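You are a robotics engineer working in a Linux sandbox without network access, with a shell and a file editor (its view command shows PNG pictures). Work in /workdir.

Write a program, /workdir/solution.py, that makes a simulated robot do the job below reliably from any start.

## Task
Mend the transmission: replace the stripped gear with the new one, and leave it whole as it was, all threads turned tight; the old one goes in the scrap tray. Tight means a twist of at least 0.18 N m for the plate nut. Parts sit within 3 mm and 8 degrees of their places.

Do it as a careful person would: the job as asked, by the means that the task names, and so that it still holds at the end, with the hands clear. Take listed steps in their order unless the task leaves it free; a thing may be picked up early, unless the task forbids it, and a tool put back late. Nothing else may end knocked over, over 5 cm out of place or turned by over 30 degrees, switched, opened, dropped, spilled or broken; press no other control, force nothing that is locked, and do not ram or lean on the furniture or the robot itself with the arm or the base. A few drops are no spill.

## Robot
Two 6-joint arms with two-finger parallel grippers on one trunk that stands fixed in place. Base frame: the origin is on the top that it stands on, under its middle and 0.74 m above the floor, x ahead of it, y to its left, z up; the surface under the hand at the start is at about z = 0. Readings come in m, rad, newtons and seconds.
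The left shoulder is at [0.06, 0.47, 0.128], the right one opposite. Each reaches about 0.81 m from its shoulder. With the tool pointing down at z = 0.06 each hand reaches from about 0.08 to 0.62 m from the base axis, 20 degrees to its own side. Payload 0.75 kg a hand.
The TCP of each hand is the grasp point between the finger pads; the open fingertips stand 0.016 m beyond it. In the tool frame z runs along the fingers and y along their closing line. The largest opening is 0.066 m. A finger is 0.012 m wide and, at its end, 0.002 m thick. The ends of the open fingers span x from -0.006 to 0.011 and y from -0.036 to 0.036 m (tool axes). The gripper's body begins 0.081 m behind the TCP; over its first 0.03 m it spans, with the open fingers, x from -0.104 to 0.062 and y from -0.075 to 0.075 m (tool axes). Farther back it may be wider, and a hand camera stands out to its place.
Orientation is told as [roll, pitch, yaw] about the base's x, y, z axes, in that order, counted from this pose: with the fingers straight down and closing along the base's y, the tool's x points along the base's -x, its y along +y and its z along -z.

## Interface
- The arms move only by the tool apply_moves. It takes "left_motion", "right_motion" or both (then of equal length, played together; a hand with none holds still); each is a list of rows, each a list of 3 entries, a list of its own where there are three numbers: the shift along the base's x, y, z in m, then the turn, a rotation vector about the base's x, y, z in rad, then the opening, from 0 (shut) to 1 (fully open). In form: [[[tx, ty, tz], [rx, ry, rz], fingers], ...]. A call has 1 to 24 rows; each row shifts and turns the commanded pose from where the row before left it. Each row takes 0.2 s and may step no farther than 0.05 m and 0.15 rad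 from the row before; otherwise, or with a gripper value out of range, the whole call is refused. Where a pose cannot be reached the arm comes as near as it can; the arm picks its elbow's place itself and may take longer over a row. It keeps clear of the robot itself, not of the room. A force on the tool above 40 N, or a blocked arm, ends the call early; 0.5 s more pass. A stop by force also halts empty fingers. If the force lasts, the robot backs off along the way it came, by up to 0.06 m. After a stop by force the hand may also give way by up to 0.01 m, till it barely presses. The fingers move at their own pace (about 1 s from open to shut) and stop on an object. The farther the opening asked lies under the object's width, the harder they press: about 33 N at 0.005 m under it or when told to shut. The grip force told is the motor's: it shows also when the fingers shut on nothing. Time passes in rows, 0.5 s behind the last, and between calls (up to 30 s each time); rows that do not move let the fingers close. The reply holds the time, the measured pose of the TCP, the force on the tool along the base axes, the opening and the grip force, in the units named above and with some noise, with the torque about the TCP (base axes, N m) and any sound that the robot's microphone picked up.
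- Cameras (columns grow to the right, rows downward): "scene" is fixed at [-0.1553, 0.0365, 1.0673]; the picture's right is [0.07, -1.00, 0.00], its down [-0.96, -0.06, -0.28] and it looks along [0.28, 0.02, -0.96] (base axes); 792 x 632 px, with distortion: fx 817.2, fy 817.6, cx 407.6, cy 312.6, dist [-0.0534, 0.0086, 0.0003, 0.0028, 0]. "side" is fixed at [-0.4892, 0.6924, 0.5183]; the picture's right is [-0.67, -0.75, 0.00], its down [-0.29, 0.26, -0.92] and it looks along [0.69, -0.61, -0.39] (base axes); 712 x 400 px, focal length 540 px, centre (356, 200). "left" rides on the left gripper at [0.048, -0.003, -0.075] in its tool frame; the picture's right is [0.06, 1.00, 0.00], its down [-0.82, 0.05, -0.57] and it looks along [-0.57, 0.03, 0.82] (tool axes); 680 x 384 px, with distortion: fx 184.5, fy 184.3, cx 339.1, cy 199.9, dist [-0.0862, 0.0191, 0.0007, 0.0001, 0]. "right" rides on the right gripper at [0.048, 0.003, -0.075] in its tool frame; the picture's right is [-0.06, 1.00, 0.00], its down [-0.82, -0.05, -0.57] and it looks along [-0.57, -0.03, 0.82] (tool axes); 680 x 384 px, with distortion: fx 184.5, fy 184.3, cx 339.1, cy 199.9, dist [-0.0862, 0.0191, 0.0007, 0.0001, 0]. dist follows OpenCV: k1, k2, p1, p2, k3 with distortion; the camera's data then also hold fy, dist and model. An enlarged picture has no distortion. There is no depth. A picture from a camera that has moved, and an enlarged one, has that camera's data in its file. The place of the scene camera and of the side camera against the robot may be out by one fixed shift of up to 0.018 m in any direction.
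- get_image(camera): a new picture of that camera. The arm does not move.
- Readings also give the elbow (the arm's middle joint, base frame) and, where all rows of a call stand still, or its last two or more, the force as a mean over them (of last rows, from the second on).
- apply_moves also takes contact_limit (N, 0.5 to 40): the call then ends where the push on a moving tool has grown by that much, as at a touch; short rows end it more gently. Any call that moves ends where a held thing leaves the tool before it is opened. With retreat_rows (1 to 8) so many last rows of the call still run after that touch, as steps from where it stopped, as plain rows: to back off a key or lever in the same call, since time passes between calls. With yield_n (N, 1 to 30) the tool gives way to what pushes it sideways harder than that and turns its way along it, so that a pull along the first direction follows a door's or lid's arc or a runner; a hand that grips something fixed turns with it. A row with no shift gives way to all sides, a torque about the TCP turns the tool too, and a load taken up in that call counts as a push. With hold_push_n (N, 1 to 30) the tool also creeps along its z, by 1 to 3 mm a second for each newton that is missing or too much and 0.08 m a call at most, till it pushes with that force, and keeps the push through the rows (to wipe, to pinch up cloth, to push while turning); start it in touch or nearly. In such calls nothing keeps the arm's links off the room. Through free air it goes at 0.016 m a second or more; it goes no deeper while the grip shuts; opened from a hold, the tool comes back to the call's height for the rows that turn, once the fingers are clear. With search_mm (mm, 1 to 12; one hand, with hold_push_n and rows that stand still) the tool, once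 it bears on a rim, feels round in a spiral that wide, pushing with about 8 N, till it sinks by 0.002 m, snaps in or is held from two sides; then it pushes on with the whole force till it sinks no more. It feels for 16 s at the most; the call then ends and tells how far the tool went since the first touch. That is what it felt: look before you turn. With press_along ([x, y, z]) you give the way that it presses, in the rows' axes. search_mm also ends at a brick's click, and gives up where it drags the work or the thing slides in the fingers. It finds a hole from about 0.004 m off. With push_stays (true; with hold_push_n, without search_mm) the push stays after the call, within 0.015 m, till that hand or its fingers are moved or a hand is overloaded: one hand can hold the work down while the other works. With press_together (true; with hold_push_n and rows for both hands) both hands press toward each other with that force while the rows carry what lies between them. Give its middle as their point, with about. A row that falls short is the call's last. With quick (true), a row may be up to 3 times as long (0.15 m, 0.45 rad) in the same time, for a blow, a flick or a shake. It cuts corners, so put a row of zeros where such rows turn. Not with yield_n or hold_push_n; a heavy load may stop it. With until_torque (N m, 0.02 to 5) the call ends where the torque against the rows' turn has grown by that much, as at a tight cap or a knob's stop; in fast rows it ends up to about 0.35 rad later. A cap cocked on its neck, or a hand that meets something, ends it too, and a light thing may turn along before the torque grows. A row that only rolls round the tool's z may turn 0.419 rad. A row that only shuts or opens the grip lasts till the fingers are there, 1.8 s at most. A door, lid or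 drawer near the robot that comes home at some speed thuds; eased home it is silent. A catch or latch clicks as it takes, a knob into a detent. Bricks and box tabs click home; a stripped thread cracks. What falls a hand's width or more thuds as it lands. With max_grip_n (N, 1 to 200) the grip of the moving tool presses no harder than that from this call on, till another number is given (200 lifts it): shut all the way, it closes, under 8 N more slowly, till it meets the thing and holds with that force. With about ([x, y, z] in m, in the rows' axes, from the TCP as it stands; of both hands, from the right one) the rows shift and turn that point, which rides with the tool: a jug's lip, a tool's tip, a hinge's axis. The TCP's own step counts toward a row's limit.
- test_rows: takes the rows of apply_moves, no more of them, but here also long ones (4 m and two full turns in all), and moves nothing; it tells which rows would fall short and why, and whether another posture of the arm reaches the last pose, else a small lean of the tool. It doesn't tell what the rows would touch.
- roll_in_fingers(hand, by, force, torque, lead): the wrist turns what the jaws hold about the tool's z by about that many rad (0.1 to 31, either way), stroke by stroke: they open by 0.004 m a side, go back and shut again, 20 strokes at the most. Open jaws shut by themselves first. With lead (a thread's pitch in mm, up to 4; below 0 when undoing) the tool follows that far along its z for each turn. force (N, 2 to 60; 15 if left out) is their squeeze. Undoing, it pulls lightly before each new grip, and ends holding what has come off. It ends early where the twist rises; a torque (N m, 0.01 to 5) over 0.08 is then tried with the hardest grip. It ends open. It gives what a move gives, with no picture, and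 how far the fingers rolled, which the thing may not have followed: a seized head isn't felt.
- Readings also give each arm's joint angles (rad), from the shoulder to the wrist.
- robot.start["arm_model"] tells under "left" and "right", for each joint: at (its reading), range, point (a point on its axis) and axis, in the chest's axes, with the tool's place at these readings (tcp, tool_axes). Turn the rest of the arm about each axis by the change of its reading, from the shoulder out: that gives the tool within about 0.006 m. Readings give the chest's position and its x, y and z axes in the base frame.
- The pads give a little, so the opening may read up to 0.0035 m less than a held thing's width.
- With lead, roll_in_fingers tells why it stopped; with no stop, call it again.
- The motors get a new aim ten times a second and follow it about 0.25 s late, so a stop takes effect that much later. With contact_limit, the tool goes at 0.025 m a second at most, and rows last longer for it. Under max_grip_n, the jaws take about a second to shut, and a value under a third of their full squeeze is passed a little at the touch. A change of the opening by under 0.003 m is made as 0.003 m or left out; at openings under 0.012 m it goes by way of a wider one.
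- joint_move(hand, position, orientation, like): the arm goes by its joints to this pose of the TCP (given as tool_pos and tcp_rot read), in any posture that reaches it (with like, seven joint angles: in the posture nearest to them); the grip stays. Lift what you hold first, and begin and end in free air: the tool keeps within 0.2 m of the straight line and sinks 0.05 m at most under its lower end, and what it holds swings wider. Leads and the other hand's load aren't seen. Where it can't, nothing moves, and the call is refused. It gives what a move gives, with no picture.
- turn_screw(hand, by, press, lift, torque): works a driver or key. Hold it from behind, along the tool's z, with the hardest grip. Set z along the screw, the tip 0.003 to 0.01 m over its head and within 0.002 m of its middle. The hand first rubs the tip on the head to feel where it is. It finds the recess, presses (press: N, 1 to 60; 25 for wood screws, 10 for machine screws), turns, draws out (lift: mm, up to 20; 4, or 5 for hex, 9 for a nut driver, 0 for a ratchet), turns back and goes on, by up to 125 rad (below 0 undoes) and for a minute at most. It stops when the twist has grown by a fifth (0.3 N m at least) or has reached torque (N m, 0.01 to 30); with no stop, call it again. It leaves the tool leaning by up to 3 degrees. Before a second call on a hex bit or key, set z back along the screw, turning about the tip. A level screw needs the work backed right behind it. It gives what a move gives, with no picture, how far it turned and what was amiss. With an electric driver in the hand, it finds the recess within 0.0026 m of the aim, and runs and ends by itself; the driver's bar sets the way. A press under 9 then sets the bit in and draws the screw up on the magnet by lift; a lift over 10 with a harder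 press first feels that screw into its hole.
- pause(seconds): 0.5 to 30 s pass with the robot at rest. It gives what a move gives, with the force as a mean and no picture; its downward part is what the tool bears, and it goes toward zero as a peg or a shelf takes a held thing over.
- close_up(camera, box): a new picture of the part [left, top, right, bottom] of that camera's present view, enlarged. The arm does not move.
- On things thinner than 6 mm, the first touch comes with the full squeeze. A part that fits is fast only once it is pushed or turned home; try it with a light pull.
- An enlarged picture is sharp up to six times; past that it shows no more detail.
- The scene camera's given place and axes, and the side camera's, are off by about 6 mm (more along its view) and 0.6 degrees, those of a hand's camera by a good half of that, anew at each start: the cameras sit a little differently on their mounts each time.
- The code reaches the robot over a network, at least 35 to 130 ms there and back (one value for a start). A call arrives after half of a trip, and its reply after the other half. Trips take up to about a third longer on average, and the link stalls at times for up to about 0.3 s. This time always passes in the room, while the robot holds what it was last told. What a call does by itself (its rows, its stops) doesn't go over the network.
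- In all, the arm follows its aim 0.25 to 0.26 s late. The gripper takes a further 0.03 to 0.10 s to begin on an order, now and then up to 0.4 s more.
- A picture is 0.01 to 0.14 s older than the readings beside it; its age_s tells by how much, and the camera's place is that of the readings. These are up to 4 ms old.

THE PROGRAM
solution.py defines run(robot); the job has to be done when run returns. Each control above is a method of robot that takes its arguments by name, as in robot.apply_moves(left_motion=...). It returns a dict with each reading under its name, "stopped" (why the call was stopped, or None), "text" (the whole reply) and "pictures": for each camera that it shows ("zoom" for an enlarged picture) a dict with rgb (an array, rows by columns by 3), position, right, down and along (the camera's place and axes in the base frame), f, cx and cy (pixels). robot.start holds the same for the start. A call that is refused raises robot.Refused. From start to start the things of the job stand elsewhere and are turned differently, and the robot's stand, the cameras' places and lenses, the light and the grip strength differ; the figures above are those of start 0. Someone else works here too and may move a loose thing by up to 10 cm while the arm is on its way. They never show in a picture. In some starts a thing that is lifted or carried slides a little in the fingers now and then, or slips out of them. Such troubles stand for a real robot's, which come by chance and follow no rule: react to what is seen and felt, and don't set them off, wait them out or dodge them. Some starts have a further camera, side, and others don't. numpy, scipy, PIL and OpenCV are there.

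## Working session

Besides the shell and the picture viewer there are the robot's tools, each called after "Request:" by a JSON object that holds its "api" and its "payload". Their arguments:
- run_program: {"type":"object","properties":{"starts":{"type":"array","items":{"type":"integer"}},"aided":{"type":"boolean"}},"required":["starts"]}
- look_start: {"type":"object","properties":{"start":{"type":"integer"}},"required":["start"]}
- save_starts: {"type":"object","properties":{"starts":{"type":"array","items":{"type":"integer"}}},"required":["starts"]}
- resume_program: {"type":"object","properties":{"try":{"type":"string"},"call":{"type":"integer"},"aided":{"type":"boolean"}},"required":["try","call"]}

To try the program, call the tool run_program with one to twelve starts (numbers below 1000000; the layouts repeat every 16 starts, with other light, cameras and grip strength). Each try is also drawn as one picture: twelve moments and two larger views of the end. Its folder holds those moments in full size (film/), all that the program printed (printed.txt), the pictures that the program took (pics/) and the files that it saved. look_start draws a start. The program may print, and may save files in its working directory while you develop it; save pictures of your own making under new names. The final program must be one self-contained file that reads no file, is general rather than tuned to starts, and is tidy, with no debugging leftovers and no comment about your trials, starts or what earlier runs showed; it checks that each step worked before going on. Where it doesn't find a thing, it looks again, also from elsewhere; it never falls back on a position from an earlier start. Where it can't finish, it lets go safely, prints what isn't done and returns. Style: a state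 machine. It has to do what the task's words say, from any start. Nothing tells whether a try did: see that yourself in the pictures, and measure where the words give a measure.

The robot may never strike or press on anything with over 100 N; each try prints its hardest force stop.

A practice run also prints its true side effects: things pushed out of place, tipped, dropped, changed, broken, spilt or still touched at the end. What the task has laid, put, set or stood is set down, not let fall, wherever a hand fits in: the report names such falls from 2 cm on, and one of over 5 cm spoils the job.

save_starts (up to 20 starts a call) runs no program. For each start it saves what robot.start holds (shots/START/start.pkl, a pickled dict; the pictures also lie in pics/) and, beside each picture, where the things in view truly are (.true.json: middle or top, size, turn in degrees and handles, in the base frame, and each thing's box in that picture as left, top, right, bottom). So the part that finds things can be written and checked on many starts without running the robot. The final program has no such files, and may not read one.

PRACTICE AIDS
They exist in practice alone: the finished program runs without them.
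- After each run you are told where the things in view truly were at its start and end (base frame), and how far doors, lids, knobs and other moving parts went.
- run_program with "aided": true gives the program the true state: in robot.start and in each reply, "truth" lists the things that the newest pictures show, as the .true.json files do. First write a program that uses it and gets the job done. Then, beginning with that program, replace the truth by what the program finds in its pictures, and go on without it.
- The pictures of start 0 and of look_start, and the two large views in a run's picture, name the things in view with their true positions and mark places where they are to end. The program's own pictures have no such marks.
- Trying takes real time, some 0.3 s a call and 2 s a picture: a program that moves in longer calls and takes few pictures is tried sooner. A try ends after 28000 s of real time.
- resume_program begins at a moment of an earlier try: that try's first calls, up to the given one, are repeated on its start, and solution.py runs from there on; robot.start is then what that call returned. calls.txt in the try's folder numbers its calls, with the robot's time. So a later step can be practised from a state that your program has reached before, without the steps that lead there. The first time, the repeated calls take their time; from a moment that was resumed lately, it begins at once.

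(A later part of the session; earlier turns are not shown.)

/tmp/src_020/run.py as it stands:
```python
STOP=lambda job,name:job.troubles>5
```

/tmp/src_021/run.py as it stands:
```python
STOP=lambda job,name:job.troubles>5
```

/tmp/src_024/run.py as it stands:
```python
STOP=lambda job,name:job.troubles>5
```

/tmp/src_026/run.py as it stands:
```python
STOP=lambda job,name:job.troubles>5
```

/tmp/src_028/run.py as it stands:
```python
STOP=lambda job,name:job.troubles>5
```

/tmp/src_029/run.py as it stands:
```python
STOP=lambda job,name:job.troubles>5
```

```bash
cd /workdir && cut -c1-230 runs/033_start150/log.txt | head -50
```

```text
519 r restore<body t671 [ 147.  -392.3  230.3] [-0.5  0.1 89.8] lag [-1.3 -1.5  1.1] F [2.0, 1.7, 2.3] Mz -0.03 w 0.0658 0.1 ['7.62 times; it has an f, cx and cy of its own']
===== 519 pick_up spacer
520 r travel<pick_up t672 [ 139.7 -249.8  190.6] [ 0.4 -0.  89.7] lag [0.3 4.6 4.5] F [-1.1, -3.7, -1.7] Mz 0.01 w 0.0356 0.0 
521 r travel<pick_up t674 [ 215.4 -332.9  189.8] [-0.1 -0.2 40.2] lag [ 1.3 -0.4  3.7] F [3.5, 3.3, 2.4] Mz 0.0 w 0.0356 0.1 
523 r pick_up t676 [ 173.6 -366.9   61.6] [-0.  34.7 40.1] lag [-0.   0.2 -1. ] F [0.5, 2.0, 2.0] Mz 0.07 w 0.0356 0.1 
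524     sight_lying spacer True share 0.96 n 88 strain 0.1 fits 1 0.8s moved [-0.   0.  -0.1] [-0.   -0.01 -0.  ] at [ 144.3 -391.5    0. ] 90.1 off [-0.4  0.3  0. ]
525 r pick_up t677 [ 159.3 -378.9   33.6] [ 0.  34.7 40. ] lag [-0.7 -0.1 -1.4] F [0.4, 0.4, 2.9] Mz 0.04 w 0.0356 0.0 
526     sight_lying spacer True share 1.00 n 92 strain 0.3 fits 1 0.8s moved [-0.   0.1  0.2] [-0.01  0.   -0.  ] at [ 144.  -391.2    0. ] 90.1 off [-0.3  0.3  0. ]
527 r pick_up t679 [ 152.9 -383.7   21. ] [ 0.1 34.7 39.9] lag [-0.6 -0.1 -0.4] F [0.5, 0.3, 2.7] Mz 0.06 w 0.0356 0.1 
528 r settle<pick_up t680 [ 150.8 -385.5   16.9] [ 0.1 34.2 39.9] lag [ 0.1 -0.3  0.3] F [1.9, 1.4, 0.5] Mz 0.02 w 0.0356 0.1 
529 r set_fingers<shut_on<pick_up t681 [ 150.5 -385.4   16.6] [ 0.2 34.1 39.9] lag [2.6 1.6 1.2] F [1.4, 2.1, 1.1] Mz -0.02 w 0.0196 32.9 
530 r pick_up t683 [ 161.7 -375.8   37.7] [ 0.2 34.  39.9] load [ 155.  -381.3   21. ] [-0.1 -0.1 90.1] lag [5.  3.1 3.4] F [-0.4, 0.4, -4.4] Mz -0.06 w 0.0196 32.8 
===== 530 check_grasp spacer
531     sight_held spacer True share 0.91 n 73 strain 2.8 fits 1 1.6s grasp [-1.8 -0.2 19.3] [-26.7 -20.3  53.3] change [ 0.1  1.5 -1.5 -0.5  0.3 -0.3]
===== 531 park spacer
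532 r rise<travel<park t686 [ 214.8 -333.2  193.7] [-0.2 -0.6 39.5] load [ 216.5 -332.1  174.4] [-27.3 -20.5  93.1] lag [1.5 1.8 6.8] F [0.6, -0.5, -3.4] Mz 0.0 w 0.0196 33.0 
533 r travel<park t688 [ 139.7 -250.   191.7] [ 0.1 -0.3 90. ] load [ 139.8 -248.1  172.4] [-26.8 -20.5 143.4] lag [0.4 5.4 3.5] F [-0.8, -3.2, -2.4] Mz 0.0 w 0.0196 33.0 
534 r travel<park t690 [ 202.3 -113.5  190.6] [-0.  -0.5 46.1] load [ 203.8 -112.3  171.3] [-27.1 -20.6  99.5] lag [1.9 2.6 5.8] F [-2.2, -5.2, -2.4] Mz 0.03 w 0.0196 33.2 
536 r set_down<park t692 [ 199.2 -113.2   50.8] [ 1.3 32.8 50.4] load [ 193.3 -119.9   33.6] [-0.2 -0.1 98.5] lag [3.3 3.2 4.5] F [-4.0, -5.9, 0.4] Mz 0.0 w 0.0196 33.0 
537     sight_held spacer True share 0.96 n 77 strain 1.1 fits 1 0.8s grasp [-1.8  0.1 19.5] [-26.2 -20.1  57.1] change [ 1.8 -1.4  3.3  0.2  0.3 -0.1]
538 r set_down<park t693 [ 200.1 -114.    26.6] [-1.6 33.  43.5] load [ 193.8 -120.6    9.3] [ 0.1  0.5 96.4] lag [1.5 0.1 2.1] F [-0.1, 1.5, 1.7] Mz 0.05 w 0.0196 33.2 
539 r settle<set_down<park t694 [ 200.6 -114.1   23.7] [-1.3 32.7 45.2] load [ 194.4 -120.8    6.4] [ 0.   0.1 98. ] lag [1.2 3.5 3.3] F [-0.8, -4.2, 1.6] Mz -0.02 w 0.0196 32.7 
540 r set_down<park t695 [ 201.6 -113.3   18.9] [-1.5 32.4 45.3] load [ 195.6 -119.9    1.5] [-0.3  0.1 98.2] lag [1.5 2.1 2.3] F [-0.7, -1.2, 2.2] Mz 0.0 w 0.0196 33.1 
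541 r set_down<park t696 [ 200.5 -113.    17. ] [-1.1 32.6 45.2] load [ 194.4 -119.6   -0.4] [ 0.  -0.1 97.9] lag [0.5 0.1 0. ] F [0.4, 0.3, 5.7] Mz 0.07 w 0.0196 33.1 
542 r set_down<park t698 [ 200.7 -112.9   16.6] [-0.9 32.5 45.7] load [ 194.5 -119.5   -0.7] [ 0.1 -0.3 98.2] lag [ 1.4 -0.6 -2.8] F [1.7, 3.3, 14.1] Mz 0.05 w 0.0196 32.8 
543 r set_fingers<let_go<set_down t699 [ 200.7 -112.8   16.7] [-0.8 32.5 45.7] load [ 194.6 -119.4   -0.7] [ 0.1 -0.3 98.2] lag [1.9 3.1 7.5] F [-1.1, -3.5, 0.5] Mz -0.04 w 0.0326 0.1 
544 r set_down<park t701 [219.8 -92.9  58.6] [-1.  32.3 45.1] lag [3.3 2.2 5.9] F [-4.4, -6.8, -0.4] Mz 0.0 w 0.0326 0.0 
545     sight_lying spacer True share 1.00 n 92 strain 0.3 fits 1 0.8s moved [0.  0.1 0.4] [-0.02 -0.04 -0.01] at [ 195.1 -119.5    0. ] 98.2 off [ 0.6 -0.1  0. ]
===== 545 choose spacer
===== 545 pick_up spacer
546 r rise<travel<pick_up t703 [261.8 -45.6 191.9] [-0.1 -0.  45.5] lag [ 1.1  1.1 20. ] F [1.7, 1.8, -2.4] Mz 0.03 w 0.0354 0.1 
547 r travel<pick_up t704 [ 196.7 -117.8  190.9] [ 0.3 -0.2 60. ] lag [-3.4 -2.1  9.1] F [2.8, 5.1, 1.0] Mz 0.0 w 0.0354 0.1 
549 r pick_up t706 [ 194.4 -120.7   71.9] [ 0.  -0.2 60.2] lag [-0.   1.1  2.1] F [0.8, 0.7, 3.0] Mz 0.01 w 0.0354 0.1 
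550     sight_lying spacer True share 0.96 n 88 strain 0.2 fits 1 0.9s moved [-0.  -0.1 -0.2] [0.   0.04 0.  ] at [ 195.1 -119.6    0. ] 98.2 off [-0. -0.  0.]
551 r pick_up t708 [ 193.8 -121.    38. ] [-0.  -0.  60.3] lag [2.  1.2 1.5] F [0.2, 1.1, 1.2] Mz -0.03 w 0.0354 0.0 
552     sight_lying spacer True share 0.97 n 89 strain 0.2 fits 1 0.9s moved [ 0.  -0.   0.1] [ 0.01 -0.    0.  ] at [ 194.6 -119.5    0. ] 98.2 off [-0.5  0.1  0. ]
553 r pick_up t709 [ 194.2 -120.    23.2] [-0.1  0.3 60.4] lag [1.7 1.5 2.1] F [-1.3, -1.2, 0.5] Mz 0.0 w 0.0354 0.0 
554 r settle<pick_up t710 [ 196.  -118.9   18.4] [-0.4 -0.1 59.9] lag [0.1 0.8 1.5] F [0.9, 1.1, 2.1] Mz -0.04 w 0.0354 0.0 
555 r settle<pick_up t711 [ 194.2 -120.4   18.1] [-0.1  0.5 60.2] lag [0.1 1.7 5.8] F [0.7, 2.2, 0.3] Mz 0.03 w 0.0354 0.0 
556 r set_fingers<shut_on<pick_up t712 [ 194.1 -120.2   18.4] [-0.1  0.6 60.4] lag [1.9 4.5 7.5] F [0.1, 2.1, -0.2] Mz 0.0 w 0.0196 33.0 
557 r pick_up t714 [ 195.3 -118.7   42.8] [-0.1  0.6 60.4] load [ 195.7 -117.9   24.3] [ 0.  -0.  98.2] lag [ 2.   6.2 15. ] F [-1.5, 0.9, -4.3] Mz -0.04 w 0.0196 33.0 
===== 557 check_grasp spacer
558     sight_held spacer True share 0.93 n 69 strain 0.5 fits 1 3.0s grasp [-1.6 -0.1 18.5] [-0.6 -0.7 37.4] change [-0.3 -0.2 -0.4  0.3 -0.4 -0.1]
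===== 558 fit spacer
559 r rise<travel<fit t715 [ 196.  -117.1   85.3] [-0.  -0.2 60.4] load [ 196.9 -115.7   66.9] [-0.7 -0.9 97.8] lag [ 1.7  4.3 14.8] F [1.1, 0.5, -3.3] Mz 0.03 w 0.0196 33.1 
560 r travel<fit t717 [ 141.1 -249.4   84.8] [-0.2  0.  90. ] load [ 141.2 -247.8   66.3] [ -0.7  -0.6 127.4] lag [-1.5 -0.4  4.1] F [2.0, 4.7, -1.1] Mz 0.02 w 0.0196 33.2 
561 r travel<fit t721 [126.6  29.2 193.3] [ 0.2 -0.1 90.8] load [126.6  30.8 174.8] [ -0.5  -1.  128.2] lag [-1.3  1.4  6.9] F [-1.8, -10.1, -3.8] Mz 0.0 w 0.0196 32.9 
562     sight_held spacer True share 0.91 n 52 strain 0.0 fits 1 0.0s grasp [-1.6 -0.1 18.4] [-0.5 -0.7 37.5] change [0.1 0.1 0.  0.  0.  0.1]
562     sight_fixed spacer True share 0.85 n 157 strain 0.2 fits 1 0.0s moved [ 0.1 -0.  -0.3] [ 0.01  0.06 -0.05]
563 r fit t722 [127.7  29.7 176. ] [ 0.   0.8 90.8] load [127.7  31.  157.6] [  0.   -0.  128.3] lag [ 1.3 -0.5  2.8] F [-0.4, 0.9, 3.0] Mz 0.01 w 0.0196 32.8 
```

View /workdir/runs/033_start150/film.png

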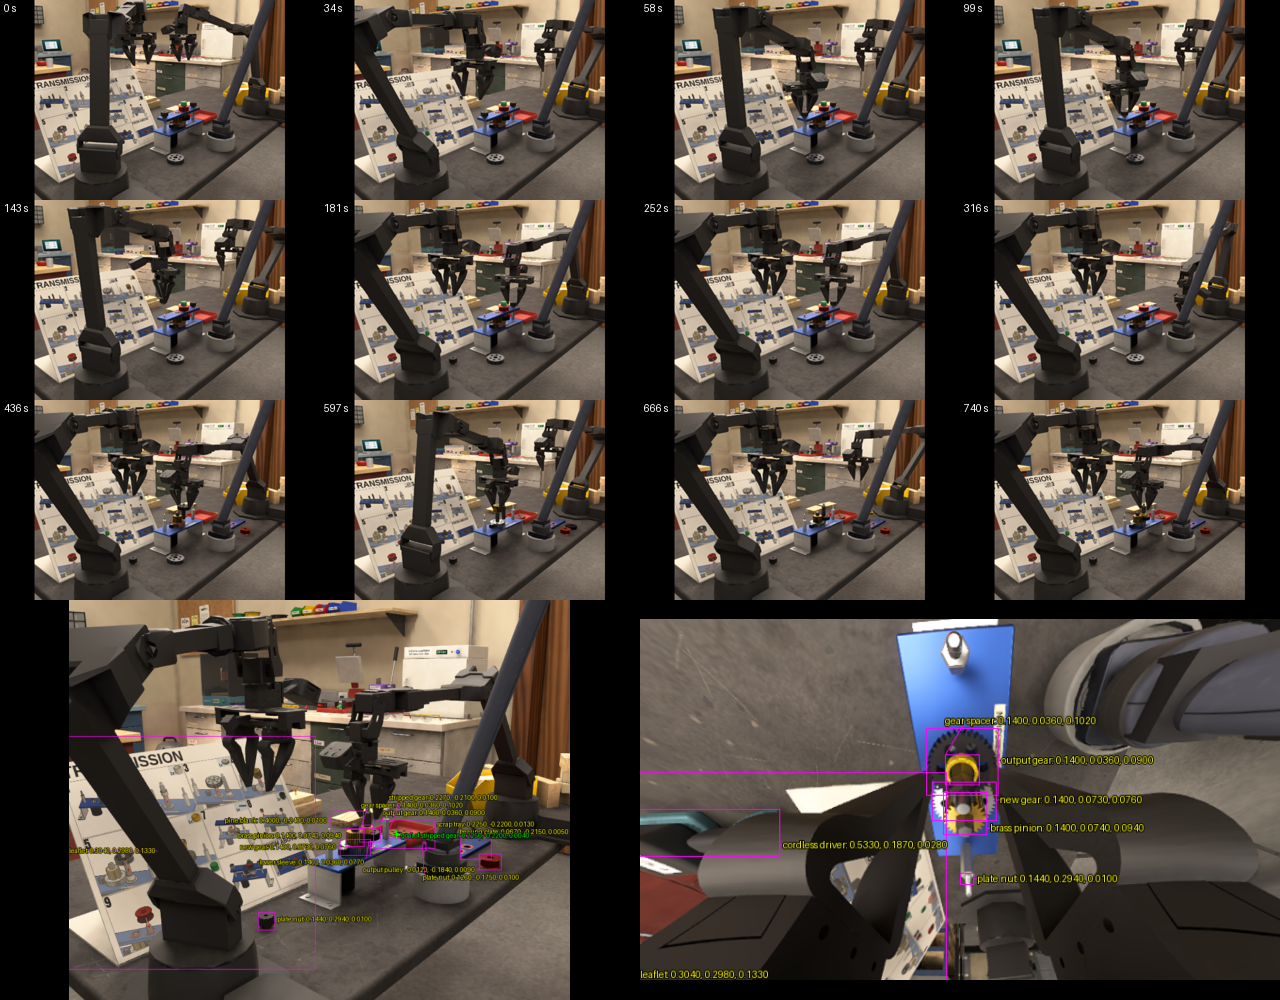

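```bash
cd /workdir && for r in 019 020 021 024 026 028 029; do for d in runs/${r}_start*; do s=${d##*start}; t=$(grep '!!!!!' $d/log.txt | cut -d' ' -f3- | cut -c1-70 | head -4 | tr '\n' '|'); m=$(grep -c mended $d/printed.txt); [ -n "$t" ] && echo "$r $s ($((s%16))) ok=$m $t"; done; done; ./mk.sh src/run.py
```

```text
019 14 (14) ok=1 pick_up the plate is not where it lay|
019 3 (3) ok=1 pick_up something is in the way of the hand at the right nut|
019 7 (7) ok=1 pick_up the new gear is not where it lay|
019 8 (8) ok=1 park the right arm was stopped: stopped in row 5 (right hand): the hel|park the right arm was stopped: stopped in row 1 (right hand): the hel|
020 17 (1) ok=1 pick_up the spacer is not where it lay|
020 18 (2) ok=1 pick_up the spacer is not where it lay|
020 20 (4) ok=1 fit the left arm was stopped: stopped in row 5 (left hand): the held t|pick_up the right arm was stopped: stopped in row 4 (right hand): the |
020 21 (5) ok=1 check_grasp the left nut slipped out|
020 31 (15) ok=1 fit the right arm was stopped: stopped in row 5 (right hand): the held|fit the plate sits badly in the fingers|pick_up the right nut is not where it lay|
020 40 (8) ok=1 lift_off the right arm was stopped: stopped in row 1 (right hand): the|
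020 44 (12) ok=1 pick_up the pinion is not where it lay|
021 104 (8) ok=1 lift_off the right arm was stopped: stopped in row 3 (right hand): the|park the right arm was stopped: stopped in row 3 (right hand): the hel|lift_off the right arm was stopped: stopped in row 3 (right hand): the|pick_up the left nut is not where it lay|
021 108 (12) ok=0 park the left arm was stopped: stopped in row 2 (left hand): the held |find the pinion is not to be seen|find the pinion is not to be seen|find the pinion is not to be seen|
021 109 (13) ok=0 pick_up the left arm was stopped: out of reach|pick_up the left arm was stopped: out of reach|pick_up the left arm was stopped: out of reach|pick_up the left arm was stopped: out of reach|
021 110 (14) ok=1 park the right arm was stopped: stopped in row 6 (right hand): the hel|park the left arm was stopped: stopped in row 1 (left hand): the held |pick_up the output gear is not where it lay|
021 111 (15) ok=1 park the right arm was stopped: stopped in row 5 (right hand): the hel|
024 109 (13) ok=1 park the left arm was stopped: stopped in row 6 (left hand): the held |
024 112 (0) ok=1 pick_up the right nut is not where it lay|check_grasp the right nut slipped out|
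024 113 (1) ok=0 fit the right arm was stopped: stopped in row 8 (right hand): the held|find the output gear is not to be seen|find the output gear is not to be seen|find the output gear is not to be seen|
024 114 (2) ok=1 park the right arm was stopped: stopped in row 5 (right hand): the hel|
024 116 (4) ok=1 pick_up the new gear is not where it lay|
024 117 (5) ok=1 pick_up the right nut is not where it lay|
024 119 (7) ok=1 fit the keeper sits badly in the fingers|
026 113 (1) ok=1 park the right arm was stopped: stopped in row 1 (right hand): the hel|
026 125 (13) ok=1 fit the left arm was stopped: stopped in row 6 (left hand): the held t|pick_up the spacer is not where it lay|
026 128 (0) ok=1 lift_off the right arm was stopped: stopped in row 1 (right hand): the|
028 134 (6) ok=0 lift_off the right arm was stopped: stopped in row 3 (right hand): the|park the right arm was stopped: stopped in row 7 (right hand): the hel|park the place for the plate is not free|park the place for the plate is not free|
028 135 (7) ok=1 park the right arm was stopped: stopped in row 1 (right hand): the hel|
028 136 (8) ok=1 pick_up the output gear is not where it lay|pick_up the right arm was stopped: stopped in row 4 (right hand): the |fit the right arm was stopped: stopped in row 5 (right hand): the held|
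028 137 (9) ok=0 park the spacer does not lie where it was put|find the spacer is not to be seen|find the spacer is not to be seen|find the spacer is not to be seen|
028 138 (10) ok=1 grip_on_rig the fingers read 0.0000 m on the plate|pick_up the plate is not where it lay|
028 139 (11) ok=1 pick_up the left nut is not where it lay|
029 134 (6) ok=1 fit the plate sits badly in the fingers|park the right arm was stopped: stopped in row 7 (right hand): the hel|
029 143 (15) ok=1 pick_up the pinion is not where it lay|
029 147 (3) ok=1 fit the left arm was stopped: stopped in row 6 (left hand): the held t|
029 148 (4) ok=1 lift_off the left arm was stopped: stopped in row 1 (left hand): the h|
029 150 (6) ok=0 pick_up the spacer is not where it lay|pick_up the right arm was stopped: out of reach|pick_up the right arm was stopped: out of reach|pick_up the right arm was stopped: out of reach|
1830 solution.py
```

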